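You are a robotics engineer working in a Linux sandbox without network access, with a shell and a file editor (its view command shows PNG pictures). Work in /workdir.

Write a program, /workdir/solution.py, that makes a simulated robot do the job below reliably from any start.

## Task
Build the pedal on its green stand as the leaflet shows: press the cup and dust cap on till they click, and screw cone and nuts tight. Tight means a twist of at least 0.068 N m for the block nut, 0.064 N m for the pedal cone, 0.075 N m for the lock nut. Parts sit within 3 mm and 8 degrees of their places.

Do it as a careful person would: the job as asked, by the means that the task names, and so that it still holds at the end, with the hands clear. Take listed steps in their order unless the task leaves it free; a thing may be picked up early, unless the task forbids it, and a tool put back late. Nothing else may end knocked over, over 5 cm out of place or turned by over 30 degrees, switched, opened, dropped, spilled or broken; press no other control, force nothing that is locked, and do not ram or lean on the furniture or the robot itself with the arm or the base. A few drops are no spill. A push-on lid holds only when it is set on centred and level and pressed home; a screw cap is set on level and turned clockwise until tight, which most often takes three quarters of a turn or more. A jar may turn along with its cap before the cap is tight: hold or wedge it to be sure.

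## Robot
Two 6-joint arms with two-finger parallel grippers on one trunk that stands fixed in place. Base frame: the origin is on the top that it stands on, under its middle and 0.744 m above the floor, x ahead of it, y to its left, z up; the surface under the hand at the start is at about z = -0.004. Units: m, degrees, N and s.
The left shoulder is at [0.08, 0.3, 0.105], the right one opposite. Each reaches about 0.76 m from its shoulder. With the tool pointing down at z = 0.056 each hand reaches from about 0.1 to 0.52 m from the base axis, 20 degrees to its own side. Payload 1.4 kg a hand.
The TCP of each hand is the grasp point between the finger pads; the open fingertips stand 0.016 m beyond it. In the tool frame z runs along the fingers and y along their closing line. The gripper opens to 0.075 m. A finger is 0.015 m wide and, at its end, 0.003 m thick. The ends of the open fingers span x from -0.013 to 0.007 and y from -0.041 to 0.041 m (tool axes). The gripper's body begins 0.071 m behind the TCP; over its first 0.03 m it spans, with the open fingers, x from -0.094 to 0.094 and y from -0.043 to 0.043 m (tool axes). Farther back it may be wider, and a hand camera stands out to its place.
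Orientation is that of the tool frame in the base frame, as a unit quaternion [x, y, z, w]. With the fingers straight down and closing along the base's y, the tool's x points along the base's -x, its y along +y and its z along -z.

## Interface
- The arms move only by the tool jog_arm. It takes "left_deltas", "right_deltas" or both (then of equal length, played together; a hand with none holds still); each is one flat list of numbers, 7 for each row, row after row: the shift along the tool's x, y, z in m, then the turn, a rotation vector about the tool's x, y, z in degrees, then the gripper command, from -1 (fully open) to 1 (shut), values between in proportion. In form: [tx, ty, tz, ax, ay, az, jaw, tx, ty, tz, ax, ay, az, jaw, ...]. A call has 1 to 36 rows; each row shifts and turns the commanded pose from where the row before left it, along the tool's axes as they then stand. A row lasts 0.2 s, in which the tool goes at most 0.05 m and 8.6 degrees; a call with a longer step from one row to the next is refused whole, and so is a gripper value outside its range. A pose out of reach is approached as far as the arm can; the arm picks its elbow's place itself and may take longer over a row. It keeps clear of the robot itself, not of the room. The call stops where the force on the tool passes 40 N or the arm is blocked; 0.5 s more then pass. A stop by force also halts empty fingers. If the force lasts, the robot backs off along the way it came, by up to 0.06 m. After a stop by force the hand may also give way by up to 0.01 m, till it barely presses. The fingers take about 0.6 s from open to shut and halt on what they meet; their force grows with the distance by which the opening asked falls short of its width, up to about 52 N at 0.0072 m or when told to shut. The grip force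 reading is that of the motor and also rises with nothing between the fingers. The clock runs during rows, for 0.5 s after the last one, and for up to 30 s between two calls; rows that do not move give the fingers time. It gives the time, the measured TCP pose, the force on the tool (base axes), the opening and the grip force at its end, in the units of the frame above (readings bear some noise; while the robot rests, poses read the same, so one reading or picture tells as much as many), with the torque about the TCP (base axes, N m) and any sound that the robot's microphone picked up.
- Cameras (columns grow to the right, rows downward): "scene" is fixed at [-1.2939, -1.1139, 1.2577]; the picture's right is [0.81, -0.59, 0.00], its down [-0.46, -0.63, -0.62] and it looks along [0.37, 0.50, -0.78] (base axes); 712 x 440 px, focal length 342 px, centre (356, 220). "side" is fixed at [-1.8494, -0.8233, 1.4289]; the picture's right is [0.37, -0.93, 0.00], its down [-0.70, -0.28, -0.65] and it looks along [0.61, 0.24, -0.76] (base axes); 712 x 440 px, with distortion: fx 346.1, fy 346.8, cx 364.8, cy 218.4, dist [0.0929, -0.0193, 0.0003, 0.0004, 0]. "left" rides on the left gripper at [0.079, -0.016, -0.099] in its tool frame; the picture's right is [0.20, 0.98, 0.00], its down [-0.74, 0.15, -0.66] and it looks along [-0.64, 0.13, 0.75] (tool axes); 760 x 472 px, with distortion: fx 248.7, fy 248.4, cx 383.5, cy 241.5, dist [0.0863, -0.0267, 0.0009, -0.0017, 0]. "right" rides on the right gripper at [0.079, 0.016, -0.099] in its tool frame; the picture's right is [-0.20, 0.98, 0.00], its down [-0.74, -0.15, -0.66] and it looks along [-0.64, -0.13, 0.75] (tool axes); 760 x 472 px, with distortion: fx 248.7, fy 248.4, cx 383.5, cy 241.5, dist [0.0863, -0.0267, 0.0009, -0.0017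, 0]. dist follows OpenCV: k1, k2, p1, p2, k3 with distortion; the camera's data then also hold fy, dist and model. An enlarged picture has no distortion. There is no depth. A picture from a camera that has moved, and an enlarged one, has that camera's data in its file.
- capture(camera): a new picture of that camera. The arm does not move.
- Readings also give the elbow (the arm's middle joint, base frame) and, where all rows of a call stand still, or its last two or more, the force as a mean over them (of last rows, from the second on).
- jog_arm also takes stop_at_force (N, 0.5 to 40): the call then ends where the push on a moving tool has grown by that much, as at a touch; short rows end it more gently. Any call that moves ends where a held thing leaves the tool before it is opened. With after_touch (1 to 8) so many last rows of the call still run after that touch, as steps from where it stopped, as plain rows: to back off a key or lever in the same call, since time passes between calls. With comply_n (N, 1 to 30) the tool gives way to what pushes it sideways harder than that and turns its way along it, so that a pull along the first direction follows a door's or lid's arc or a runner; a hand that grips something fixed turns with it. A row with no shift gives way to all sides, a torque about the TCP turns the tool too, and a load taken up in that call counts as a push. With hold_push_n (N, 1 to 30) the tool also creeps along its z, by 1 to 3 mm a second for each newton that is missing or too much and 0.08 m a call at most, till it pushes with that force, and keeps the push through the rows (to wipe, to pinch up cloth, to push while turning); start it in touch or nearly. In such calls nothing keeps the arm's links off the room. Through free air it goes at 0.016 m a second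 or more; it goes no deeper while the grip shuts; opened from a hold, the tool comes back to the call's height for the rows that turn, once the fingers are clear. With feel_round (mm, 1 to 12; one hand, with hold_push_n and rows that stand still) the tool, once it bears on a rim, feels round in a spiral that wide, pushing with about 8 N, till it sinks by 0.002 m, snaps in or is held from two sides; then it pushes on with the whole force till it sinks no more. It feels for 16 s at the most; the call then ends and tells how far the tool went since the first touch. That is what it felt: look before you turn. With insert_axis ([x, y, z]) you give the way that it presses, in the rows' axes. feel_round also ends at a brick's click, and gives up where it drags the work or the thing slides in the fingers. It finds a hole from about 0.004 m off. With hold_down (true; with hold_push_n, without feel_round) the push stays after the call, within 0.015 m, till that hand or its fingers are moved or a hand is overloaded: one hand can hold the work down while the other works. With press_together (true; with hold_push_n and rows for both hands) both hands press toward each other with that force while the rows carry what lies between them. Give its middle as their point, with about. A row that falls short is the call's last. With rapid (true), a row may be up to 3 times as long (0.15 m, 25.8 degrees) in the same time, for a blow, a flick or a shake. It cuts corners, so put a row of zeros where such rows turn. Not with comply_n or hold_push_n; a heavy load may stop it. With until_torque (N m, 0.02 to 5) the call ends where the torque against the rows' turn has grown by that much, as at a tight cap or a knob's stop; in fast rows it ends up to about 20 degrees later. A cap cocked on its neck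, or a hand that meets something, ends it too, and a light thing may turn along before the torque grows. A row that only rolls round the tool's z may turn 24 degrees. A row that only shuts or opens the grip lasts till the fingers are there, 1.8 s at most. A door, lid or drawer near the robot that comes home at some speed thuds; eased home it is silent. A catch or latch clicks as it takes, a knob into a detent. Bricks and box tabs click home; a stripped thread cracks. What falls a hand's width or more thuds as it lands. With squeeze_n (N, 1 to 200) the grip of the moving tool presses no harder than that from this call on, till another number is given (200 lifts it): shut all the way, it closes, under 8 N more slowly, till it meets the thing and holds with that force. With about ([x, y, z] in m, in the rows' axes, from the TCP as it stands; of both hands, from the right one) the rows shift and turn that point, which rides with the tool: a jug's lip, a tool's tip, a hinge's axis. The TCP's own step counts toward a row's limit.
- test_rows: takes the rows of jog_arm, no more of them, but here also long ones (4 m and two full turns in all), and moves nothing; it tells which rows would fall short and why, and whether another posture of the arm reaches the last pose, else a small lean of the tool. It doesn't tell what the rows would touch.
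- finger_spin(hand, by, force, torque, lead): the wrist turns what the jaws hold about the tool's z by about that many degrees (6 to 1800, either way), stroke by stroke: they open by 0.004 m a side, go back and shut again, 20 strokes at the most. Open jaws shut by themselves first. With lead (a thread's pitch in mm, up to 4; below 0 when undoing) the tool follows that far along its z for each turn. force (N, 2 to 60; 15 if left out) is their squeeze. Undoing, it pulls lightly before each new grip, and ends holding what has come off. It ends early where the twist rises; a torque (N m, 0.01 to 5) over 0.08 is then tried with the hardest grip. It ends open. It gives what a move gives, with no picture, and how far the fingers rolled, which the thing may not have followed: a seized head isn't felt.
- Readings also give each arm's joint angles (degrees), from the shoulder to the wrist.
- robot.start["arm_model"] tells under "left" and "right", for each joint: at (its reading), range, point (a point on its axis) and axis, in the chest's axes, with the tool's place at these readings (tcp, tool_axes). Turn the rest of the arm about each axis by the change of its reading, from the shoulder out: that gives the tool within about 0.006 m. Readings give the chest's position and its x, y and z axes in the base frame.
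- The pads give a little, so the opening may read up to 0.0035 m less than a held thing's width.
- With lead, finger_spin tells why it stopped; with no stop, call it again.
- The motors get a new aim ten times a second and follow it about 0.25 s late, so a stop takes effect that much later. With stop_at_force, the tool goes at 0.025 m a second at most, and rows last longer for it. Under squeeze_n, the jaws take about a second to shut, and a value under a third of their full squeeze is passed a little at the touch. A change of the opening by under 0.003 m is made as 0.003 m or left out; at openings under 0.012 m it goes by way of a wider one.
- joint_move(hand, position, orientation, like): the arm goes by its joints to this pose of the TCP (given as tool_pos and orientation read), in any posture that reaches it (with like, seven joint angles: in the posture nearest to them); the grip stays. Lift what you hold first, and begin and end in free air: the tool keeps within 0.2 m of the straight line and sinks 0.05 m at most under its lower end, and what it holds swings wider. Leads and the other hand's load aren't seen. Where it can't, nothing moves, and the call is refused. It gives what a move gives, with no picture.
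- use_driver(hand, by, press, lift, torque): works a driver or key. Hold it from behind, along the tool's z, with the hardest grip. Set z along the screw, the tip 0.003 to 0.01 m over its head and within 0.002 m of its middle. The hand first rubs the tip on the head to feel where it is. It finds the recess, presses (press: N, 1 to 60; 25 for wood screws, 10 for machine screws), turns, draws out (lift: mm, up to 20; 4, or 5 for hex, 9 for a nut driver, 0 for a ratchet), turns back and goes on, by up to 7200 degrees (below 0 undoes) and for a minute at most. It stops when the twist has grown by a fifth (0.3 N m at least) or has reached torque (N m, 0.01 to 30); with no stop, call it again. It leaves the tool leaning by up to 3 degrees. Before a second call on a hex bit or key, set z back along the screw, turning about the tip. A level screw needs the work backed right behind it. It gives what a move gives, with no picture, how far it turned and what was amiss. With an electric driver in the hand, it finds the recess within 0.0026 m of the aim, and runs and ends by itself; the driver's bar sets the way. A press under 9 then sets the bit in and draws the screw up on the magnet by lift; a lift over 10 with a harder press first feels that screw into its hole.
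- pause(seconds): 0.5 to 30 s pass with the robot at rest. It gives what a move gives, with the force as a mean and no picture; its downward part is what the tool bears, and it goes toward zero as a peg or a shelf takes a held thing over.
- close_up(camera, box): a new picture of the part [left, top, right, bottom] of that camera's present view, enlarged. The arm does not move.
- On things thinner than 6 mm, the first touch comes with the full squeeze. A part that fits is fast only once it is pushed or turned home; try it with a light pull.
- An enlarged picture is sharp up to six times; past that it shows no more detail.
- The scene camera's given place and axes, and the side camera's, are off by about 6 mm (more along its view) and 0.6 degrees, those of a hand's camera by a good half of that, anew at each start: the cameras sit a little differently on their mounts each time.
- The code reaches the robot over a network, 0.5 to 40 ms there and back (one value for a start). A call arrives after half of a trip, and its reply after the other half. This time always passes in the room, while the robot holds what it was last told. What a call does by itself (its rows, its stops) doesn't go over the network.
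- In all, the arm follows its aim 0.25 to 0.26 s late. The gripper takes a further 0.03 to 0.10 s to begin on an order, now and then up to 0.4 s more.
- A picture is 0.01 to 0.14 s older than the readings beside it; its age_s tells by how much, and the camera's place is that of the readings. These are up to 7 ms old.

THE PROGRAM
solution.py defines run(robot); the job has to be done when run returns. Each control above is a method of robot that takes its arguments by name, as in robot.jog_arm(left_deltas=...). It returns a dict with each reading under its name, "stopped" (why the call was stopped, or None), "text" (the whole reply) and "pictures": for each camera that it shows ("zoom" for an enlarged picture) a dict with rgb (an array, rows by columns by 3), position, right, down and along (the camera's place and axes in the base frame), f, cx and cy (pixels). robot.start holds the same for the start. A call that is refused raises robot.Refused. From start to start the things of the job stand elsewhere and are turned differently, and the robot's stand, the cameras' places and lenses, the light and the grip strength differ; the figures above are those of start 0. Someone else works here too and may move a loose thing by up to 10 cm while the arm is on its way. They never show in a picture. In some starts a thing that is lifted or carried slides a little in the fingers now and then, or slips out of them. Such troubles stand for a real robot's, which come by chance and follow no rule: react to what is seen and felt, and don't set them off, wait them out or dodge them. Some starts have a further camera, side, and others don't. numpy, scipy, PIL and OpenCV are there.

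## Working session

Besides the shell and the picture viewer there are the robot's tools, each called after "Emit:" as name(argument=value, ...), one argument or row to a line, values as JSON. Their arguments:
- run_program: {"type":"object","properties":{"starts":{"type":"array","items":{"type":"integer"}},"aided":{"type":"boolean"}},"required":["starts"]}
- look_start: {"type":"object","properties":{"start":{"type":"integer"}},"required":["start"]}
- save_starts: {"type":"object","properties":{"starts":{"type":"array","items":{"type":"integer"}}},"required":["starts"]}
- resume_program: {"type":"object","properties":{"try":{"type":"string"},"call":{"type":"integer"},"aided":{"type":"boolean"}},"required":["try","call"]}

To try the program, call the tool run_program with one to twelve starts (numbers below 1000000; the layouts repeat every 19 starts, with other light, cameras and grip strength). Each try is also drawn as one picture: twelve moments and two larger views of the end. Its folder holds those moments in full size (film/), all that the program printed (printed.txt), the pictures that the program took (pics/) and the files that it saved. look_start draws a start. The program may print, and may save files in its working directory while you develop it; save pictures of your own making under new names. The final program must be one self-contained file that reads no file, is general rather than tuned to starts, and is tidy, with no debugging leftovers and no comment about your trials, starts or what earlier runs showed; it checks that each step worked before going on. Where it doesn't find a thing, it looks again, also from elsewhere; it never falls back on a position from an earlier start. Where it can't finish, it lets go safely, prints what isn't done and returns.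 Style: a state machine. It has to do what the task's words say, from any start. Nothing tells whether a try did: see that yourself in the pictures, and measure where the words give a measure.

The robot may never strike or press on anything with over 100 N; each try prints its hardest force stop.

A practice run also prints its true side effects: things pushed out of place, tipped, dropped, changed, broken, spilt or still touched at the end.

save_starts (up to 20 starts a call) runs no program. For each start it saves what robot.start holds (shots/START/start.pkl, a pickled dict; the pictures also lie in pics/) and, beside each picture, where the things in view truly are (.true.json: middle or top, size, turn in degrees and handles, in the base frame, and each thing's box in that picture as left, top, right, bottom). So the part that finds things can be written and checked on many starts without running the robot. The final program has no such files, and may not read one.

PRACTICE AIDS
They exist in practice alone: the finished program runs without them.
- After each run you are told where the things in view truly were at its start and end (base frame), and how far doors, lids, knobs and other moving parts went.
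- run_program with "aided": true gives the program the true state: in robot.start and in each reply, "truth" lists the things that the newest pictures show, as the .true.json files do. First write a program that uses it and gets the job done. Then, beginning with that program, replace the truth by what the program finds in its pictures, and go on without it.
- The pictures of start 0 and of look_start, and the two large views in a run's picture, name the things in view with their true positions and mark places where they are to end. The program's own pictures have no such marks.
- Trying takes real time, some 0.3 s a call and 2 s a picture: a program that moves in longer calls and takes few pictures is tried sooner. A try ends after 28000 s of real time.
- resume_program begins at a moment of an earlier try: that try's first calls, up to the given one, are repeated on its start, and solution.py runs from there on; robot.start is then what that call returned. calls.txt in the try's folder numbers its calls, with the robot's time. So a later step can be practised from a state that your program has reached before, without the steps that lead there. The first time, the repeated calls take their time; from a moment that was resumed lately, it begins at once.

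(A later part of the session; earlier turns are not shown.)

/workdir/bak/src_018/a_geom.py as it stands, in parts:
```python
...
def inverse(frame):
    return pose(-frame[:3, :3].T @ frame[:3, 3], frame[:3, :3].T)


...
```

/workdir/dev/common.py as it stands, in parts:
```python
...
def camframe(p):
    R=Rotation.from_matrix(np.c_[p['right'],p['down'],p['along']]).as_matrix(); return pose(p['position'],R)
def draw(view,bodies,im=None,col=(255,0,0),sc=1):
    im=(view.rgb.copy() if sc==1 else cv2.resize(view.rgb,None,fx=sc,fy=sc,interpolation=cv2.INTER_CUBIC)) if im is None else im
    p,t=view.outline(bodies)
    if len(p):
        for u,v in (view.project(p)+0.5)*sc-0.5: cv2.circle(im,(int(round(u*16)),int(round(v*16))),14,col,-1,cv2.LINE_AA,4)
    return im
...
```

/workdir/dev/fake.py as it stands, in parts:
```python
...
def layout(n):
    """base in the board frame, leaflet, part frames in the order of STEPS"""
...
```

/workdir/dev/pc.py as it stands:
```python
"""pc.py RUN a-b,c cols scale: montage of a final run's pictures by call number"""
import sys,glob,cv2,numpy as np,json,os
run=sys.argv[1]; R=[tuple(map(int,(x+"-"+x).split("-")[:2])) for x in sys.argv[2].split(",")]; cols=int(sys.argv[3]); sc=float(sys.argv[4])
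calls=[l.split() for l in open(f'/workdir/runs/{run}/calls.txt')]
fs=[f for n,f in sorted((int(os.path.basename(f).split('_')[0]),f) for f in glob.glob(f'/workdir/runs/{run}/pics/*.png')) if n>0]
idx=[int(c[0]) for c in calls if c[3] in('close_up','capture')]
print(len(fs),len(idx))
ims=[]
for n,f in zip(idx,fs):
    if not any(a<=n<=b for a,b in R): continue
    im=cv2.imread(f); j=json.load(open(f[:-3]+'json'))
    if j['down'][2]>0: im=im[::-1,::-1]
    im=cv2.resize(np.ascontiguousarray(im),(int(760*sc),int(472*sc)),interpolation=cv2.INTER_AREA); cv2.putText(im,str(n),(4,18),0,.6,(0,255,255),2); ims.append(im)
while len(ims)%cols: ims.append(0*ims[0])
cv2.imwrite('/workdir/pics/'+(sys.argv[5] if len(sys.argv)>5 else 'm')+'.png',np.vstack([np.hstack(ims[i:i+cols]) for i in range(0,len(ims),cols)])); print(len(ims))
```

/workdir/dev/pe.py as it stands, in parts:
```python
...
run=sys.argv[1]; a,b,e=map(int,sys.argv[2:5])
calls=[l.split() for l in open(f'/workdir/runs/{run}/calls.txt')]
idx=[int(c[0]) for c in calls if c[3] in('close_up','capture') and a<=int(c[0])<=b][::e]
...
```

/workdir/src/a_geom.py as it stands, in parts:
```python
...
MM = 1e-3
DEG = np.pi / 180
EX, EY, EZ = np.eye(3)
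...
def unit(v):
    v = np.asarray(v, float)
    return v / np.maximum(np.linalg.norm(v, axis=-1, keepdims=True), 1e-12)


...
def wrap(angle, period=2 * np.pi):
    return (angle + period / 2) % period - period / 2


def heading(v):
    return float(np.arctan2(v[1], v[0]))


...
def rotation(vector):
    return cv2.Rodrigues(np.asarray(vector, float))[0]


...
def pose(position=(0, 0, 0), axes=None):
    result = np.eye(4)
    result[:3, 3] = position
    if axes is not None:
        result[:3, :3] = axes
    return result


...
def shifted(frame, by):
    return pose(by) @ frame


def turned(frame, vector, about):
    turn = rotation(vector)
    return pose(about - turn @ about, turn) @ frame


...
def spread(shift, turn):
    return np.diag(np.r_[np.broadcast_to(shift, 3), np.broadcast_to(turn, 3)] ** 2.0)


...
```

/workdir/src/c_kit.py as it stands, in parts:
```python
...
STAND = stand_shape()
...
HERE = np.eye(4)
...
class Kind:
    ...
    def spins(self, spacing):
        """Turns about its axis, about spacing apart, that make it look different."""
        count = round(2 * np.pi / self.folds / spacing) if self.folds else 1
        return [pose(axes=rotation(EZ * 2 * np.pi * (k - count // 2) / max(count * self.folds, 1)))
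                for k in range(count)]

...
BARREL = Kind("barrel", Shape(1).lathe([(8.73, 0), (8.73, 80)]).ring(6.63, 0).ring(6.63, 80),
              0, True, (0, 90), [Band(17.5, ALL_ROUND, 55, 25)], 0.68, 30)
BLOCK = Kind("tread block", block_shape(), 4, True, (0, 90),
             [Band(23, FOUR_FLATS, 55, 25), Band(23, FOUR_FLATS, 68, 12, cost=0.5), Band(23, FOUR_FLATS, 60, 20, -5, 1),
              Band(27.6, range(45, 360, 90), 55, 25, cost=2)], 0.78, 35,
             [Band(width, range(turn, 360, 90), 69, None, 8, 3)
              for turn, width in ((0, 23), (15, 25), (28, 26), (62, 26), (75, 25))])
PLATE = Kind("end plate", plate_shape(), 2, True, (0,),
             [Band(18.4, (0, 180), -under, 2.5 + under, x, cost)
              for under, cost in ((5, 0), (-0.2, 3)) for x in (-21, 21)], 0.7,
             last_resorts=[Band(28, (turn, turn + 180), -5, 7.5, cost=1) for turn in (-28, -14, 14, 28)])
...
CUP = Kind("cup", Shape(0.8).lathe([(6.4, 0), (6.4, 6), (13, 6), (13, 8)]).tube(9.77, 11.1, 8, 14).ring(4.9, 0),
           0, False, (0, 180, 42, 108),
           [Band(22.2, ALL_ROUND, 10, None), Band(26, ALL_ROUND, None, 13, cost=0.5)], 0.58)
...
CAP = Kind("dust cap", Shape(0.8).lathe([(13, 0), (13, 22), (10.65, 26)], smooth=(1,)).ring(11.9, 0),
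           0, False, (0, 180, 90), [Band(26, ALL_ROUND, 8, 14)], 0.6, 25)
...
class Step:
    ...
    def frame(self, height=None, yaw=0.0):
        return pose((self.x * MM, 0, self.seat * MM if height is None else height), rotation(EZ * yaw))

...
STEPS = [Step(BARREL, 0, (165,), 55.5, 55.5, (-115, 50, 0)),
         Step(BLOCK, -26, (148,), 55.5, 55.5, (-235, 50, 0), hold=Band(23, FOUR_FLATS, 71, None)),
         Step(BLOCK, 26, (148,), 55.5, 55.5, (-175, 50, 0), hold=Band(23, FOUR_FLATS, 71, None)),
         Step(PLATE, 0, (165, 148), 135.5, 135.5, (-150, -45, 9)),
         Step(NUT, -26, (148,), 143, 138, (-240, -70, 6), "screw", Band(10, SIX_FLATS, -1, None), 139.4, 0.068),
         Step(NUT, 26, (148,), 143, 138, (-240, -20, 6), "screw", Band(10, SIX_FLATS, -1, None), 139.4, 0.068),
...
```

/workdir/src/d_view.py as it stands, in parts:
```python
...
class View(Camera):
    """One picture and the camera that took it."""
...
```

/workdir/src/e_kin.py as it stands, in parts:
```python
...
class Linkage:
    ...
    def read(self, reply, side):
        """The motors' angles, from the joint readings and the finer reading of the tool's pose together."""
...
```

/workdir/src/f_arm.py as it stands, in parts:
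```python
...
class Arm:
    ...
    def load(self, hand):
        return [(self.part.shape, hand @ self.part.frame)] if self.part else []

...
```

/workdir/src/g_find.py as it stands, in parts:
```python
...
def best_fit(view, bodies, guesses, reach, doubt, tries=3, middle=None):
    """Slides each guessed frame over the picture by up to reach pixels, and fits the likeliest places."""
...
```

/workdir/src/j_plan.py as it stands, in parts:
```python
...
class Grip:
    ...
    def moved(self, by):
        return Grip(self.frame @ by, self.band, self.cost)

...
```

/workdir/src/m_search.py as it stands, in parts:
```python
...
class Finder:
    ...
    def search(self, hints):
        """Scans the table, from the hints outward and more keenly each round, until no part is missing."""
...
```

```bash
cd /workdir; cat > dev/t2.py <<'E'
import re,glob,numpy as np
for f in sorted(glob.glob('/workdir/runs/0[34]*/log.txt')):
    L=open(f).read().split('\n'); out=[]; cur=None
    for l in L:
        m=re.search(r'== (\w+) (.*)',l)
        if m: st,kind=m.groups()
        if l.startswith('  turning'):
            w=l.split(); cur=[kind[:5],w[1][0],round(float(w[3])),round(float(w[4])),round(float(w[5])),0]
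        if l.startswith('  shut') and cur: cur[5]+=1
        if l.startswith('  stand moved') and cur:
            v=[float(x) for x in re.search(r'\[(.*)\]',l).group(1).split()]
            if cur[0]=='block': out.append('%s %d %d..%d n%d moved %.0fmm %.1f°'%(cur[1],cur[2],cur[3],cur[3]-cur[4],cur[5],np.hypot(*v[:2]),v[5]))
            cur=None
    print(f.split('/')[3],' | '.join(out[:4]))
E
python3 dev/t2.py
```

```text
031_start190 l 14 168..58 n26 moved 1mm -0.3° | l 21 168..18 n17 moved 2mm -0.3°
031_start191 l 28 114..-26 n19 moved 1mm -0.0° | l 14 119..-31 n17 moved 1mm -0.2°
031_start192 l 14 184..59 n1 moved 1mm -0.6° | l 14 184..54 n1 moved 1mm -0.9° | l 14 184..54 n2 moved 3mm -1.3° | l 14 185..55 n7 moved 1mm -1.1°
031_start194 l 21 121..-24 n17 moved 2mm -0.1° | l 14 116..-34 n17 moved 1mm -0.1°
031_start195 l 21 155..20 n20 moved 1mm -0.1° | l 21 160..15 n1 moved 1mm -0.1° | l 21 160..10 n9 moved 1mm -0.9°
031_start196 l 28 114..4 n22 moved 1mm 0.1° | l 21 99..14 n29 moved 1mm -0.1°
031_start197 l 21 160..20 n22 moved 1mm -0.2° | l 21 150..10 n20 moved 1mm -0.3°
031_start198 l 21 159..-11 n16 moved 0mm 0.2° | l 14 124..-16 n20 moved 2mm -0.2°
031_start199 l 28 116..-24 n19 moved 2mm 0.1° | l 14 117..-18 n20 moved 1mm -0.0°
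031_start200 l 21 158..23 n6 moved 1mm 0.0° | l 21 153..18 n20 moved 1mm -0.7°
031_start201 l 28 117..-18 n20 moved 0mm -0.3° | l 14 117..-18 n20 moved 1mm -0.3°
031_start204 
033_start205 l 21 158..23 n20 moved 0mm 0.0° | l 21 154..14 n20 moved 0mm -0.3°
033_start206 l 28 114..-6 n25 moved 1mm 0.2° | l 21 114..4 n22 moved 0mm 0.3°
033_start208 l 28 117..-18 n20 moved 1mm -0.2° | l 21 107..-8 n26 moved 2mm -0.3°
033_start209 
033_start210 l 21 119..-26 n19 moved 2mm -0.2° | l 14 114..-31 n18 moved 1mm -0.1°
033_start211 l 21 184..14 n14 moved 1mm -0.1° | l 21 174..4 n14 moved 1mm -0.3°
033_start212 l 21 116..-19 n21 moved 1mm -0.3° | l 14 111..-14 n21 moved 2mm -0.5°
033_start213 l 21 126..-29 n17 moved 1mm 0.4° | l 14 116..-34 n16 moved 1mm 0.2°
033_start214 l 21 155..15 n19 moved 0mm -0.5° | l 21 165..10 n16 moved 1mm -0.6°
033_start215 l 28 114..-1 n20 moved 1mm -0.3° | l 21 99..14 n29 moved 1mm -0.3°
033_start216 l 21 155..15 n2 moved 1mm 0.2° | l 21 155..10 n9 moved 2mm 0.5° | l 21 155..5 n8 moved 1mm -1.0°
033_start217 l 28 192..142 n0 moved 1mm -0.1° | l 45 122..77 n43 moved 2mm -0.1° | l 28 197..72 n23 moved 2mm -0.7° | l 36 203..73 n7 moved 3mm 0.2°
041_start235 l 21 155..20 n20 moved 1mm -0.2° | l 21 150..10 n20 moved 2mm -0.3°
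041_start236 l 36 197..162 n6 moved 1mm -0.1°
041_start242 l 14 186..61 n24 moved 1mm 0.2°
041_start245 l 21 130..-25 n16 moved 1mm 0.1° | r 45 150..75 n2 moved 12mm -24.0°
042_start242 
044_start248 l 21 154..24 n22 moved 1mm -0.1° | l 21 175..15 n16 moved 0mm -0.3°
044_start249 l 21 154..19 n20 moved 1mm -0.6° | l 21 169..9 n15 moved 2mm -1.6°
044_start250 l 21 131..-19 n17 moved 0mm -0.5° | l 28 36..-24 n39 moved 0mm -1.0°
044_start251 l 21 131..-29 n18 moved 2mm 0.5° | l 21 132..-33 n14 moved 1mm -0.2°
044_start252 l 21 155..15 n19 moved 2mm -0.1° | l 21 165..10 n16 moved 2mm -0.8°
044_start253 l 21 155..60 n4 moved 1mm 0.3° | l 21 155..60 n27 moved 2mm 0.4° | l 28 170..65 n22 moved 1mm -0.2°
044_start254 l 21 155..15 n24 moved 1mm -0.1° | l 21 160..5 n18 moved 1mm -0.3°
044_start255 l 28 192..147 n6 moved 1mm -0.1° | l 28 187..147 n0 moved 1mm 0.1° | l 28 187..147 n0 moved 2mm -0.4° | l 28 192..147 n0 moved 2mm 0.2°
044_start257 l 21 153..28 n21 moved 0mm 0.0° | l 21 148..18 n20 moved 1mm 0.0°
044_start258 l 14 155..65 n27 moved 1mm 0.0° | l 21 175..40 n21 moved 0mm -0.4°
044_start259 
044_start261 l 21 131..-29 n18 moved 1mm 0.0° | l 14 31..-29 n40 moved 1mm 0.2°
```

```bash
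cd /workdir; python3 dev/pc.py 046_start265 2261,2414,2319,2329,2291,2294 2 1.0 b; sed -n 2255,2330p runs/046_start265/calls.txt | awk '{printf "%s:%s:%s  ",$1,$2,$4}'; cat src/m_search.py | sed -n 1,200p
```

```text
594 594
6
2255:3219.0:pause  2256:3220.3:jog_arm  2257:3222.1:jog_arm  2258:3223.7:jog_arm  2259:3224.0:test_rows  2260:3228.3:jog_arm  2261:3228.3:close_up  2262:3232.3:test_rows  2263:3238.1:jog_arm  2264:3239.4:jog_arm  2265:3239.6:test_rows  2266:3243.0:jog_arm  2267:3243.0:close_up  2268:3246.0:jog_arm  2269:3246.1:test_rows  2270:3249.2:jog_arm  2271:3249.2:close_up  2272:3249.4:close_up  2273:3250.6:pause  2274:3252.0:jog_arm  2275:3253.0:pause  2276:3254.3:jog_arm  2277:3257.5:jog_arm  2278:3258.8:jog_arm  2279:3259.1:test_rows  2280:3264.7:jog_arm  2281:3264.7:capture  2282:3264.9:close_up  2283:3265.4:close_up  2284:3265.9:close_up  2285:3269.4:test_rows  2286:3275.8:jog_arm  2287:3275.8:close_up  2288:3278.8:jog_arm  2289:3278.9:test_rows  2290:3281.8:jog_arm  2291:3281.8:close_up  2292:3282.0:test_rows  2293:3283.8:jog_arm  2294:3283.8:close_up  2295:3284.9:jog_arm  2296:3285.9:jog_arm  2297:3286.8:jog_arm  2298:3287.8:jog_arm  2299:3288.7:jog_arm  2300:3289.7:jog_arm  2301:3289.7:close_up  2302:3290.8:jog_arm  2303:3291.8:jog_arm  2304:3292.7:jog_arm  2305:3293.7:jog_arm  2306:3294.6:jog_arm  2307:3295.6:jog_arm  2308:3295.6:close_up  2309:3296.7:jog_arm  2310:3297.7:jog_arm  2311:3298.6:jog_arm  2312:3299.6:jog_arm  2313:3300.6:jog_arm  2314:3301.5:jog_arm  2315:3301.5:close_up  2316:3303.8:jog_arm  2317:3305.4:jog_arm  2318:3308.7:jog_arm  2319:3308.8:close_up  2320:3309.1:close_up  2321:3309.8:test_rows  2322:3317.0:jog_arm  2323:3317.0:close_up  2324:3317.3:close_up  2325:3319.5:jog_arm  2326:3322.2:test_rows  2327:3326.8:jog_arm  2328:3326.8:close_up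  2329:3326.9:close_up  2330:3327.7:test_rows  from l_fix import *


# ---------------------------------------------------------------- looking for parts

def silhouette(view, shape, frame):
    mask = np.zeros(view.size[::-1], np.uint8)
    cv2.fillConvexPoly(mask, cv2.convexHull(np.round(view.project(apply(frame, shape.corners))).astype(np.int32)), 1)
    return mask


@dataclass
class Verdict:
    """What a thing may be, and how it then lies."""
    sureness: float
    kind: Kind
    frame: np.ndarray


def likeliest(verdicts):
    """The verdicts that come close to the surest one, which is put first."""
    verdicts = sorted(verdicts, key=lambda verdict: -verdict.sureness)
    return [verdict for verdict in verdicts if verdict.sureness > verdicts[0].sureness - 0.22]


class Finder:
    """Looks for parts: on their pegs, and wherever something shows that is not the wood of board and table."""
    AREA = np.array([0.48, 0.32])
    SPOTS = np.array(list(itertools.product(np.arange(-0.44, 0.45, 0.04), np.arange(-0.28, 0.29, 0.04), [0.01])))
    RANGE = 0.34
    GROUND = (BOARD, TABLE, PEG)

    def __init__(self, cell):
        self.cell = cell
        self.woods = {arm: {} for arm in cell.arms}

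    def missing(self, kind=None):
        return [part for part in self.cell.parts if part.frame is None and kind in (None, part.kind)]

    def taken(self, verdict):
        """Whether a part that is already known lies in the place of this one."""
        middle = apply(verdict.frame, verdict.kind.shape.middle[None])
        return any(part.shape.box_gap(apply(inverse(part.place), middle))[0] < 2 * MM
                   for part in self.cell.parts if part.frame is not None)

    def refit(self, view, kind, frames):
        reach = 10 * MM * view.focal[0] / norm(frames[0][:3, 3] - view.eye)
        return best_fit(view, [(kind.shape, HERE)], frames, reach, lambda frame: resting_doubt(kind, frame, 4 * MM))

    def accept(self, rivals):
        """Takes note of a thing, after more looks at it from low down if the verdicts on it are close."""
        for _ in range(3):
            skew = 0.12 * level(self.cell.random.uniform(0, 2 * np.pi)) - 0.06 * EZ
            arm = len(rivals) > 1 and self.visit(rivals[0].frame[:3, 3] * (1, 1, 0), skew)
            if arm:
                view = self.cell.look(arm, apply(rivals[0].frame, rivals[0].kind.shape.corners), self.GROUND, border=20)
                for rival in rivals:
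                    rival.sureness += self.refit(view, rival.kind, [rival.frame]).merit
                rivals = likeliest(rivals)
                trace("  again", view.n, [(r.kind.name, r.frame[2, 2].round(1).item(), round(r.sureness, 2)) for r in rivals])  # DEV
        for part in self.missing(rivals[0].kind)[:1]:
            part.frame, part.doubt = rivals[0].frame, resting_doubt(part.kind, rivals[0].frame, 4 * MM)
            trace("  FOUND", part.kind.name, apply(part.frame, part.shape.middle) / MM, part.frame[:3, 2].round(2))  # DEV

    def patches(self, arm, view, oddness):
        """The patches of a picture that are unlike the wood, each with whether most of it shows."""
        grid = np.stack(np.meshgrid(*(np.arange(1.5, size, 4) for size in view.size)), axis=-1)
        ground = on_level(view, grid.reshape(-1, 2), 1 * MM)
        free = (np.abs(ground[:, :2]) < self.AREA).all(axis=1) & ~hidden(ground, view.eye, view.blockers, 3.5 * MM)
        tone, inward = cv2.GaussianBlur(view.tone, (0, 0), 0.8), self.cell.inward(ground)
        for name, zone in (("board", inward > 10 * MM), ("table", inward < -20 * MM)):
            samples = view.sample(tone, grid).reshape(-1, 3)[zone & free]
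            if len(samples) > 600:
                mean, covariance = np.median(samples, axis=0), np.diag([0.12, 0.04, 0.02]) ** 2
                for _ in range(3):
                    misfit = (np.linalg.solve(covariance, (samples - mean).T).T * (samples - mean)).sum(axis=1)
                    usual = samples[misfit <= max(10, np.percentile(misfit, 20))]
                    mean, covariance = usual.mean(axis=0), np.cov(usual.T) + np.diag([0.08, 0.02, 0.01]) ** 2
                self.woods[arm][name] = mean, np.linalg.cholesky(np.linalg.inv(covariance))
        mask = free = cv2.resize(free.reshape(grid.shape[:2]).astype(np.uint8), view.size,
                                 interpolation=cv2.INTER_NEAREST)
        for mean, whitening in self.woods[arm].values():
            mask = mask & (np.linalg.norm((tone - mean) @ whitening, axis=2) > oddness)
        for operation, size in ((cv2.MORPH_CLOSE, 7), (cv2.MORPH_OPEN, 7)):
            mask = cv2.morphologyEx(mask, operation, cv2.getStructuringElement(cv2.MORPH_ELLIPSE, (size, size)))
        count, labels = cv2.connectedComponents(mask)
        inner = cv2.erode(free, np.ones((5, 5), np.uint8), borderValue=0)
        return [(labels == k, inner[labels == k].mean() > 0.72) for k in range(1, count)]

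    def laid(self, view, pixel, kind, tilt):
        """The frames of a part that shows at the pixel and lies at that tilt on the board or on the table."""
        attitudes, frames = kind.attitudes(tilt, 12 * DEG), []
        for floor, least, most in ((0, -10 * MM, np.inf), (TABLE_LEVEL, -np.inf, 0)):
            spot = on_level(view, pixel, floor + apply(attitudes[0], kind.shape.middle)[2])[0]
            if least < self.cell.inward(spot) < most or floor and not frames:
                frames += [shifted(attitude, (*spot[:2], floor)) for attitude in attitudes]
        return frames

    def fit_resting(self, view, spot, kind, tilt):
        """The best fit of a part at that tilt that covers the spot in the picture."""
        bodies, pixel, scale = [(kind.shape, HERE)], view.project(spot)[0], view.focal[0] / norm(spot - view.eye)
        if kind in (BARREL, BLOCK):  # of a long thing, only one end may stand out
            places = [place for frame in self.laid(view, pixel, kind, tilt)
                      for place in view.slide(placed(bodies, frame), kind.shape.radius * scale, 4)]
            pixel = pixel + max(places, key=lambda place: place[0], default=(0, 0))[1]
        return best_fit(view, bodies, self.laid(view, pixel, kind, tilt), 10 * MM * scale,
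                        lambda frame: resting_doubt(kind, frame, 10 * MM))

    def oddity(self, arm, kind, frame, tones):
        """How much speaks against a thing with these tones being a part of that kind which lies at frame."""
        dark = np.percentile(tones[:, 0], 75) < max(mean[0] for mean, _ in self.woods[arm].values()) - 0.45
        warmth, greenness = np.median(tones[:, 1:], axis=0)
        pegs = [self.cell.peg(step) for step in STEPS if step.kind is kind and step.pegged]
        astray = pegs and all(norm(peg[:3, 3] - frame[:3, 3]) > 15 * MM + kind.height for peg in pegs) \
            and all(part.last_seen is None for part in self.missing(kind))
        return (0.3 * (kind is not CONE and dark != (kind is BLOCK)) + 0.6 * (greenness > max(0.12, warmth / 2))
                + 0.3 * bool(astray) + 0.1 * (not self.missing(kind)) + 0.06 * (abs(frame[2, 2]) < 0.9))

    def identify(self, arm, wide, patch, view, spot):
        """The likeliest verdicts on a patch of the wide picture, by the enlarged view of it."""
        verdicts, size = [], np.sqrt(patch.sum() / np.pi) * apply(inverse(wide.frame), spot)[2] / wide.focal[0]
        for kind in dict.fromkeys(part.kind for part in self.cell.parts if not part.step):
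            for tilt in kind.rests if size < 2 * kind.shape.radius else ():
                fit = self.fit_resting(view, spot, kind, tilt)
                cover, core = silhouette(wide, kind.shape, fit.frame), silhouette(view, kind.shape, fit.frame)
                tones = view.tone[cv2.erode(core, np.ones((7, 7), np.uint8)) > 0]
                if fit.merit > 0.33 and cover.any() and len(tones):
                    explained = cv2.dilate(cover, np.ones((7, 7), np.uint8))[patch].mean()
                    filled = 0.6 if kind is BARREL else patch[cover > 0].mean()
                    sure = fit.merit + 0.6 * explained + 0.3 * filled - self.oddity(arm, kind, fit.frame, tones)
                    verdicts.append(Verdict(sure, kind, fit.frame))
                    self.told.append((sure, "%s%d %.2f (m%.2f e%.2f f%.2f o%.2f)" % (kind.name, tilt, sure, fit.merit, explained, filled, self.oddity(arm, kind, fit.frame, tones))))  # DEV
        return likeliest(verdicts)

    def on_pegs(self, arm, wide):
        """The likeliest verdicts on each missing part that shows on its peg."""
        for step in STEPS:
            kind, frame = step.kind, self.cell.peg(step)
            corners = apply(frame, kind.shape.corners)
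            if self.missing(kind) and step.pegged and norm(frame[:3, 3] - wide.eye) < self.RANGE \
                    and wide.sees(corners + MM * EZ, 10).mean() > 0.85:
                view = self.cell.look(arm, corners, self.GROUND, border=16)
                fits = [self.refit(view, kind, [frame @ way_up @ spin for spin in kind.spins(10 * DEG)])
                        for way_up in (HERE, turned_over(kind))[:2 - kind.reversible]]
                rivals = likeliest(Verdict(fit.merit, kind, fit.frame) for fit in fits)
                trace("  peg", view.n, kind.name, [round(fit.merit, 2) for fit in fits], (fits[0].frame[:3, 3] - frame[:3, 3]) / MM)  # DEV
                if rivals[0].sureness > 0.42:
                    wide.blockers.append((kind.shape, rivals[0].frame))
                    yield rivals

    def scan(self, arm, oddness, certainty):
        """Examines all that is near the camera. Tells which spots it has seen, and where else something may be."""
        wide = self.cell.look(arm, without=self.GROUND)
        leads, things = [], list(self.on_pegs(arm, wide))
        for patch, whole in self.patches(arm, wide, oddness):
            ground = on_level(wide, np.argwhere(patch)[:, ::-1], 8 * MM)
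            spot, known = ground.mean(axis=0), [(rivals[0].kind.shape, rivals[0].frame) for rivals in things]
            if norm(np.ptp(ground, axis=0)) > 0.22 or hidden(spot[None], wide.eye, known, 3 * MM).any():
                continue
            if not whole or norm(spot - wide.eye) > self.RANGE + 0.04:
                leads += [spot] * bool(whole)
                continue
            view = self.cell.look(arm, ground, self.GROUND, border=45)
            self.told = []  # DEV
            rivals = self.identify(arm, wide, patch, view, spot)
            trace("  patch", view.n, (spot / MM).round(), [t for _, t in sorted(self.told)[:-3:-1]])  # DEV
            if rivals and rivals[0].sureness > certainty:
                things.append(rivals)
        seen = np.linalg.norm(self.SPOTS - wide.eye, axis=1) < self.RANGE
        for offset in np.array([(28, 0, 0), (-28, 0, 0), (0, 28, 0), (0, -28, 0), (0, 0, 50)]) * MM:
            seen &= arm.camera().sees(self.SPOTS + offset)
        for rivals in things:
            if any(self.missing(verdict.kind) for verdict in rivals) and not self.taken(rivals[0]):
                self.accept(rivals)
        return seen & wide.sees(self.SPOTS), leads

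    def visit(self, spot, skew):
        """Brings a camera above the spot, and toward skew from it. Gives the arm, or None if none can see the spot."""
        for arm in sorted(self.cell.arms, key=lambda arm: abs(norm(arm.foot - spot) - 0.3)):
            def cost(offsets, postures):
                away = np.linalg.norm(postures - arm.angles, axis=1)
                return 9 * np.linalg.norm(offsets - skew - 0.21 * EZ, axis=1) + 0.2 * away

            goals = self.cell.viewpoints(arm, spot + np.array([(-20, -20, 0), (20, 20, 0), (0, 0, 30)]) * MM, cost,
                                         [(STAND, HERE), *self.cell.furniture])
            goals = [goal for goal in itertools.islice(goals, 3)
                     if norm(arm.camera(arm.real.forward(goal)).eye - spot) < self.RANGE]
            if goals:
                self.cell.park(arm.twin)
                arm.set_opening(arm.WIDEST)
                if self.cell.go_to_any(arm, goals):
                    return arm
        return None

    def search(self, hints):
        """Scans the table, from the hints outward and more keenly each round, until no part is missing."""
        for oddness, certainty in ((4.3, 1.3), (3.6, 1.25), (3.0, 1.19)):
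            unseen, leads = np.ones(len(self.SPOTS), bool), list(hints)
            if oddness < 4 and (self.missing(CUP) or self.missing(CAP)):  # the one may have been taken for the other
                for part in self.cell.parts:
```

View /workdir/pics/b.png

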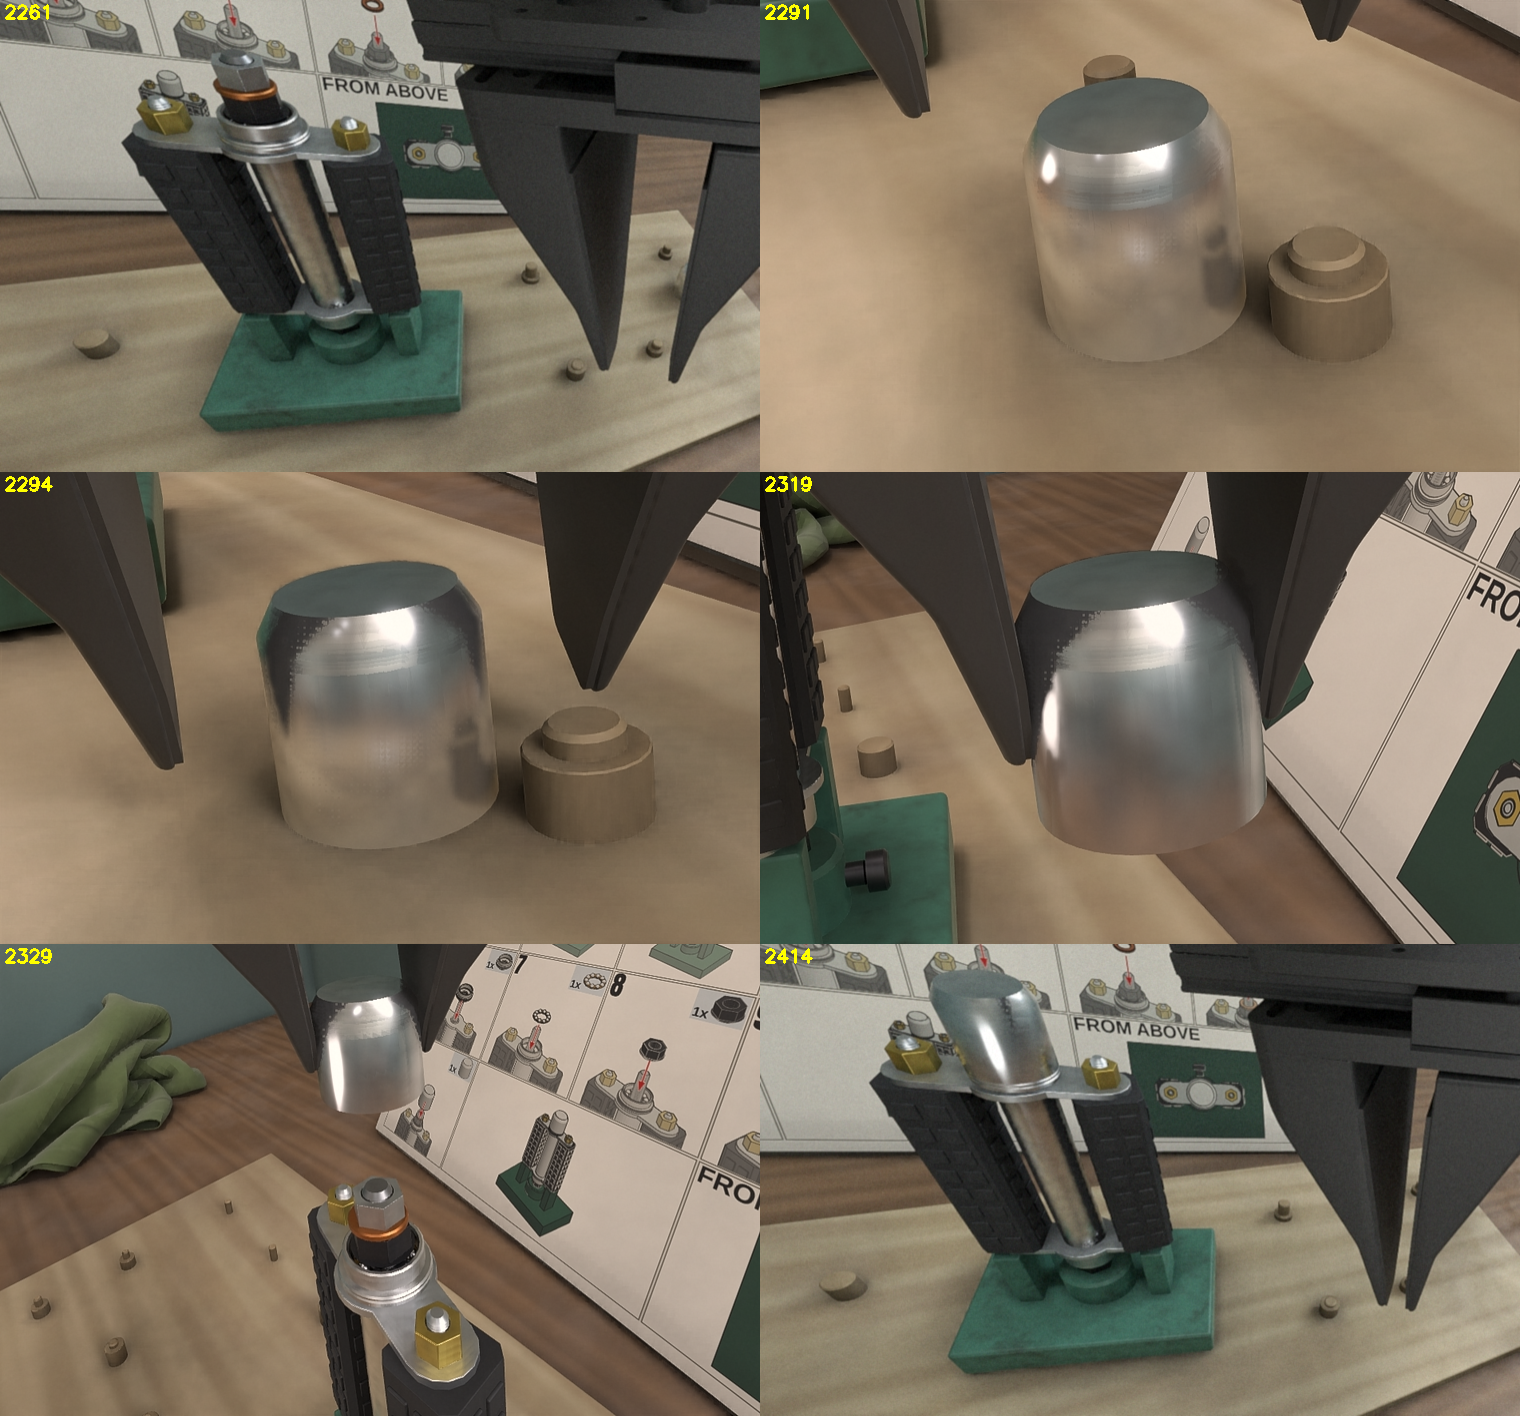

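```bash
cd /workdir/dev; grep -n "def best_fit" -A28 ../src/*.py | cut -c1-170; cat > my.py <<'E'
"""my.py RUN calls: stand and block yaw in pictures of a final run"""
from fake import *
run=sys.argv[1]; want=list(map(int,sys.argv[2].split(',')))
calls=[l.split() for l in open(f'/workdir/runs/{run}/calls.txt')]
fs=[f for n,f in sorted((int(os.path.basename(f).split('_')[0]),f) for f in glob.glob(f'/workdir/runs/{run}/pics/*.png')) if n>0]
idx=[int(c[0]) for c in calls if c[3] in('close_up','capture')]
base=layout(int(run.split('start')[1]))[0]; ims=[]
for n,f in zip(idx,fs):
    if n not in want: continue
    p=json.load(open(f[:-3]+'json')); p['rgb']=np.ascontiguousarray(cv2.imread(f)[:,:,::-1])
    v=View(p,base@camframe(p))
    B=[(STAND,HERE),(PLATE.shape,STEPS[3].frame()),(BARREL.shape,STEPS[0].frame()),(BLOCK.shape,STEPS[1].frame()),(BLOCK.shape,STEPS[2].frame())]
    if n>int(sys.argv[3]): B.append((CUP.shape,STEPS[6].frame()))
    if n>int(sys.argv[4]): B.append((CAP.shape,STEPS[11].frame()))
    top=np.array([0,0,.14]); sight=unit(top-v.eye)
    G=[shifted(turned(pose(axes=rotation(EZ*y*DEG)),sight*r*DEG,top),sight*d*MM) for y in (-21,-14,-7,0,7) for r in(-4,0,4) for d in (-12,0,12)]
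    fit=best_fit(v,B,G,0.14*v.focal[0],lambda f:spread(30*MM,10*DEG),5,top)
    v=v.moved(inverse(fit.frame)); out=[]; im=draw(v,B[:2])
    for k in (3,4):
        v.blockers=B[:k]+B[k+1:]
        fb=best_fit(v,[(BLOCK.shape,HERE)],[B[k][1]@s for s in BLOCK.spins(5*DEG)],6,lambda f:spread(.4*MM,np.array([.3,.3,6])*DEG),8)
        out.append('%.1f (%.2f/%d)'%(wrap(heading(fb.frame[:3,0]),np.pi/2)/DEG,fb.score,fb.count)); draw(v,[(BLOCK.shape,fb.frame)],im,(0,255,0))
    print(n,os.path.basename(f),'stand %.2f yaw %.1f'%(fit.score,heading(fit.frame[:3,0])/DEG),out,flush=True)
    cv2.putText(im,str(n),(4,28),0,1,(255,255,0),2); ims.append(cv2.resize(im,None,fx=.6,fy=.6,interpolation=cv2.INTER_AREA))
while len(ims)%4: ims.append(0*ims[0])
cv2.imwrite('/workdir/pics/a.png',np.vstack([np.hstack(ims[i:i+4]) for i in range(0,len(ims),4)])[:,:,::-1])
E
PYTHONPATH=.:$PYTHONPATH python3 my.py 046_start265 1022,1101,1108,1319,1324,1472,1763,2090,2248,2250,2261,2329,2370,2376,2401,2414 1460 2362
```

```text
../src/g_find.py:18:def best_fit(view, bodies, guesses, reach, doubt, tries=3, middle=None):
../src/g_find.py-19-    """Slides each guessed frame over the picture by up to reach pixels, and fits the likeliest places."""
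../src/g_find.py-20-    middle = bodies[0][0].middle if middle is None else middle
../src/g_find.py-21-    pixels = max(shape.radius for shape, _ in bodies) * view.focal[0] / norm(apply(guesses[0], middle) - view.eye)
../src/g_find.py-22-    cell = int(np.clip(round(pixels / 35), 2, 4))
../src/g_find.py-23-    places = [(score, guess, swung(view, guess, apply(guess, middle), shift)) for guess in guesses
../src/g_find.py-24-              for score, shift in view.slide(placed(bodies, guess), reach, cell, tries)]
../src/g_find.py-25-    places.sort(key=lambda place: -place[0])
../src/g_find.py-26-    fits = [fit_edges([view], bodies, frame, doubt(guess), guess, (2.5 * cell, 2 * cell, 4, 3, 2))
../src/g_find.py-27-            for _, guess, frame in places[:tries]]
../src/g_find.py-28-    best = max(fits, key=lambda fit: fit.merit, default=Fit(guesses[0]))
../src/g_find.py-29-    if best.score == 0:
../src/g_find.py-30-        return best
../src/g_find.py-31-    loosened = fit_edges([view], bodies, best.frame, doubt(best.expected), best.expected,
../src/g_find.py-32-                         (7 * cell, 4 * cell, 2 * cell, 4, 2))
../src/g_find.py-33-    return max(best, loosened, key=lambda fit: fit.merit)
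../src/g_find.py-34-
../src/g_find.py-35-
../src/g_find.py-36-def find_stand(view):
../src/g_find.py-37-    """The best fit of the stand to the greenest patches of a picture whose camera is placed in the base frame."""
../src/g_find.py-38-    green = cv2.medianBlur(view.tone[..., 2] - 0.3 * view.tone[..., 1], 5)
../src/g_find.py-39-    usual, most = np.percentile(green, [80, 99.9])
../src/g_find.py-40-    best = Fit(HERE)
../src/g_find.py-41-    for share in (0.5, 0.7, 0.3):
../src/g_find.py-42-        mask = (green > usual + share * (most - usual)).astype(np.uint8)
../src/g_find.py-43-        mask = cv2.morphologyEx(mask, cv2.MORPH_CLOSE, np.ones((7, 7), np.uint8))
../src/g_find.py-44-        _, _, stats, centres = cv2.connectedComponentsWithStats(mask)
../src/g_find.py-45-        for area, centre in zip(stats[1:, cv2.CC_STAT_AREA], centres[1:]):
../src/g_find.py-46-            spot = on_level(view, centre, 25 * MM)[0]
1022 1082_zoom.png stand 0.61 yaw -1.1 ['-1.6 (0.71/74)', '0.5 (0.84/96)']
1101 1163_zoom.png stand 0.58 yaw -0.6 ['2.6 (0.74/155)', '5.1 (0.65/152)']
1108 1170_zoom.png stand 0.58 yaw -0.9 ['-1.8 (0.66/68)', '3.5 (0.82/99)']
1319 1385_zoom.png stand 0.57 yaw -0.7 ['2.7 (0.73/141)', '15.8 (0.65/151)']
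1324 1390_zoom.png stand 0.48 yaw -0.6 ['-2.6 (0.86/38)', '19.0 (0.85/93)']
1472 1540_zoom.png stand 0.45 yaw -15.9 ['44.7 (0.71/44)', '0.9 (0.49/73)']
1763 1834_zoom.png stand 0.46 yaw -14.4 ['5.7 (0.77/63)', '15.8 (0.66/72)']
2090 2164_zoom.png stand 0.45 yaw -15.1 ['5.4 (0.75/64)', '17.3 (0.68/74)']
2248 2324_zoom.png stand 0.45 yaw -14.1 ['5.6 (0.75/64)', '14.5 (0.68/71)']
2250 2326_zoom.png stand 0.42 yaw -14.1 ['3.5 (0.69/79)', '16.9 (0.67/69)']
2261 2337_zoom.png stand 0.50 yaw -14.7 ['4.5 (0.76/131)', '18.7 (0.71/157)']
2329 2406_zoom.png stand 0.52 yaw -15.4 ['5.3 (0.72/65)', '16.7 (0.82/62)']
2370 2447_zoom.png stand 0.58 yaw -15.7 ['5.1 (0.78/70)', '17.2 (0.70/72)']
2376 2453_zoom.png stand 0.49 yaw -14.0 ['-3.5 (0.59/67)', '15.6 (0.75/57)']
2401 2478_zoom.png stand 0.45 yaw -11.4 ['-2.8 (0.48/71)', '-0.9 (0.40/69)']
2414 2492_zoom.png stand 0.51 yaw -14.6 ['4.1 (0.72/153)', '18.4 (0.74/157)']
```

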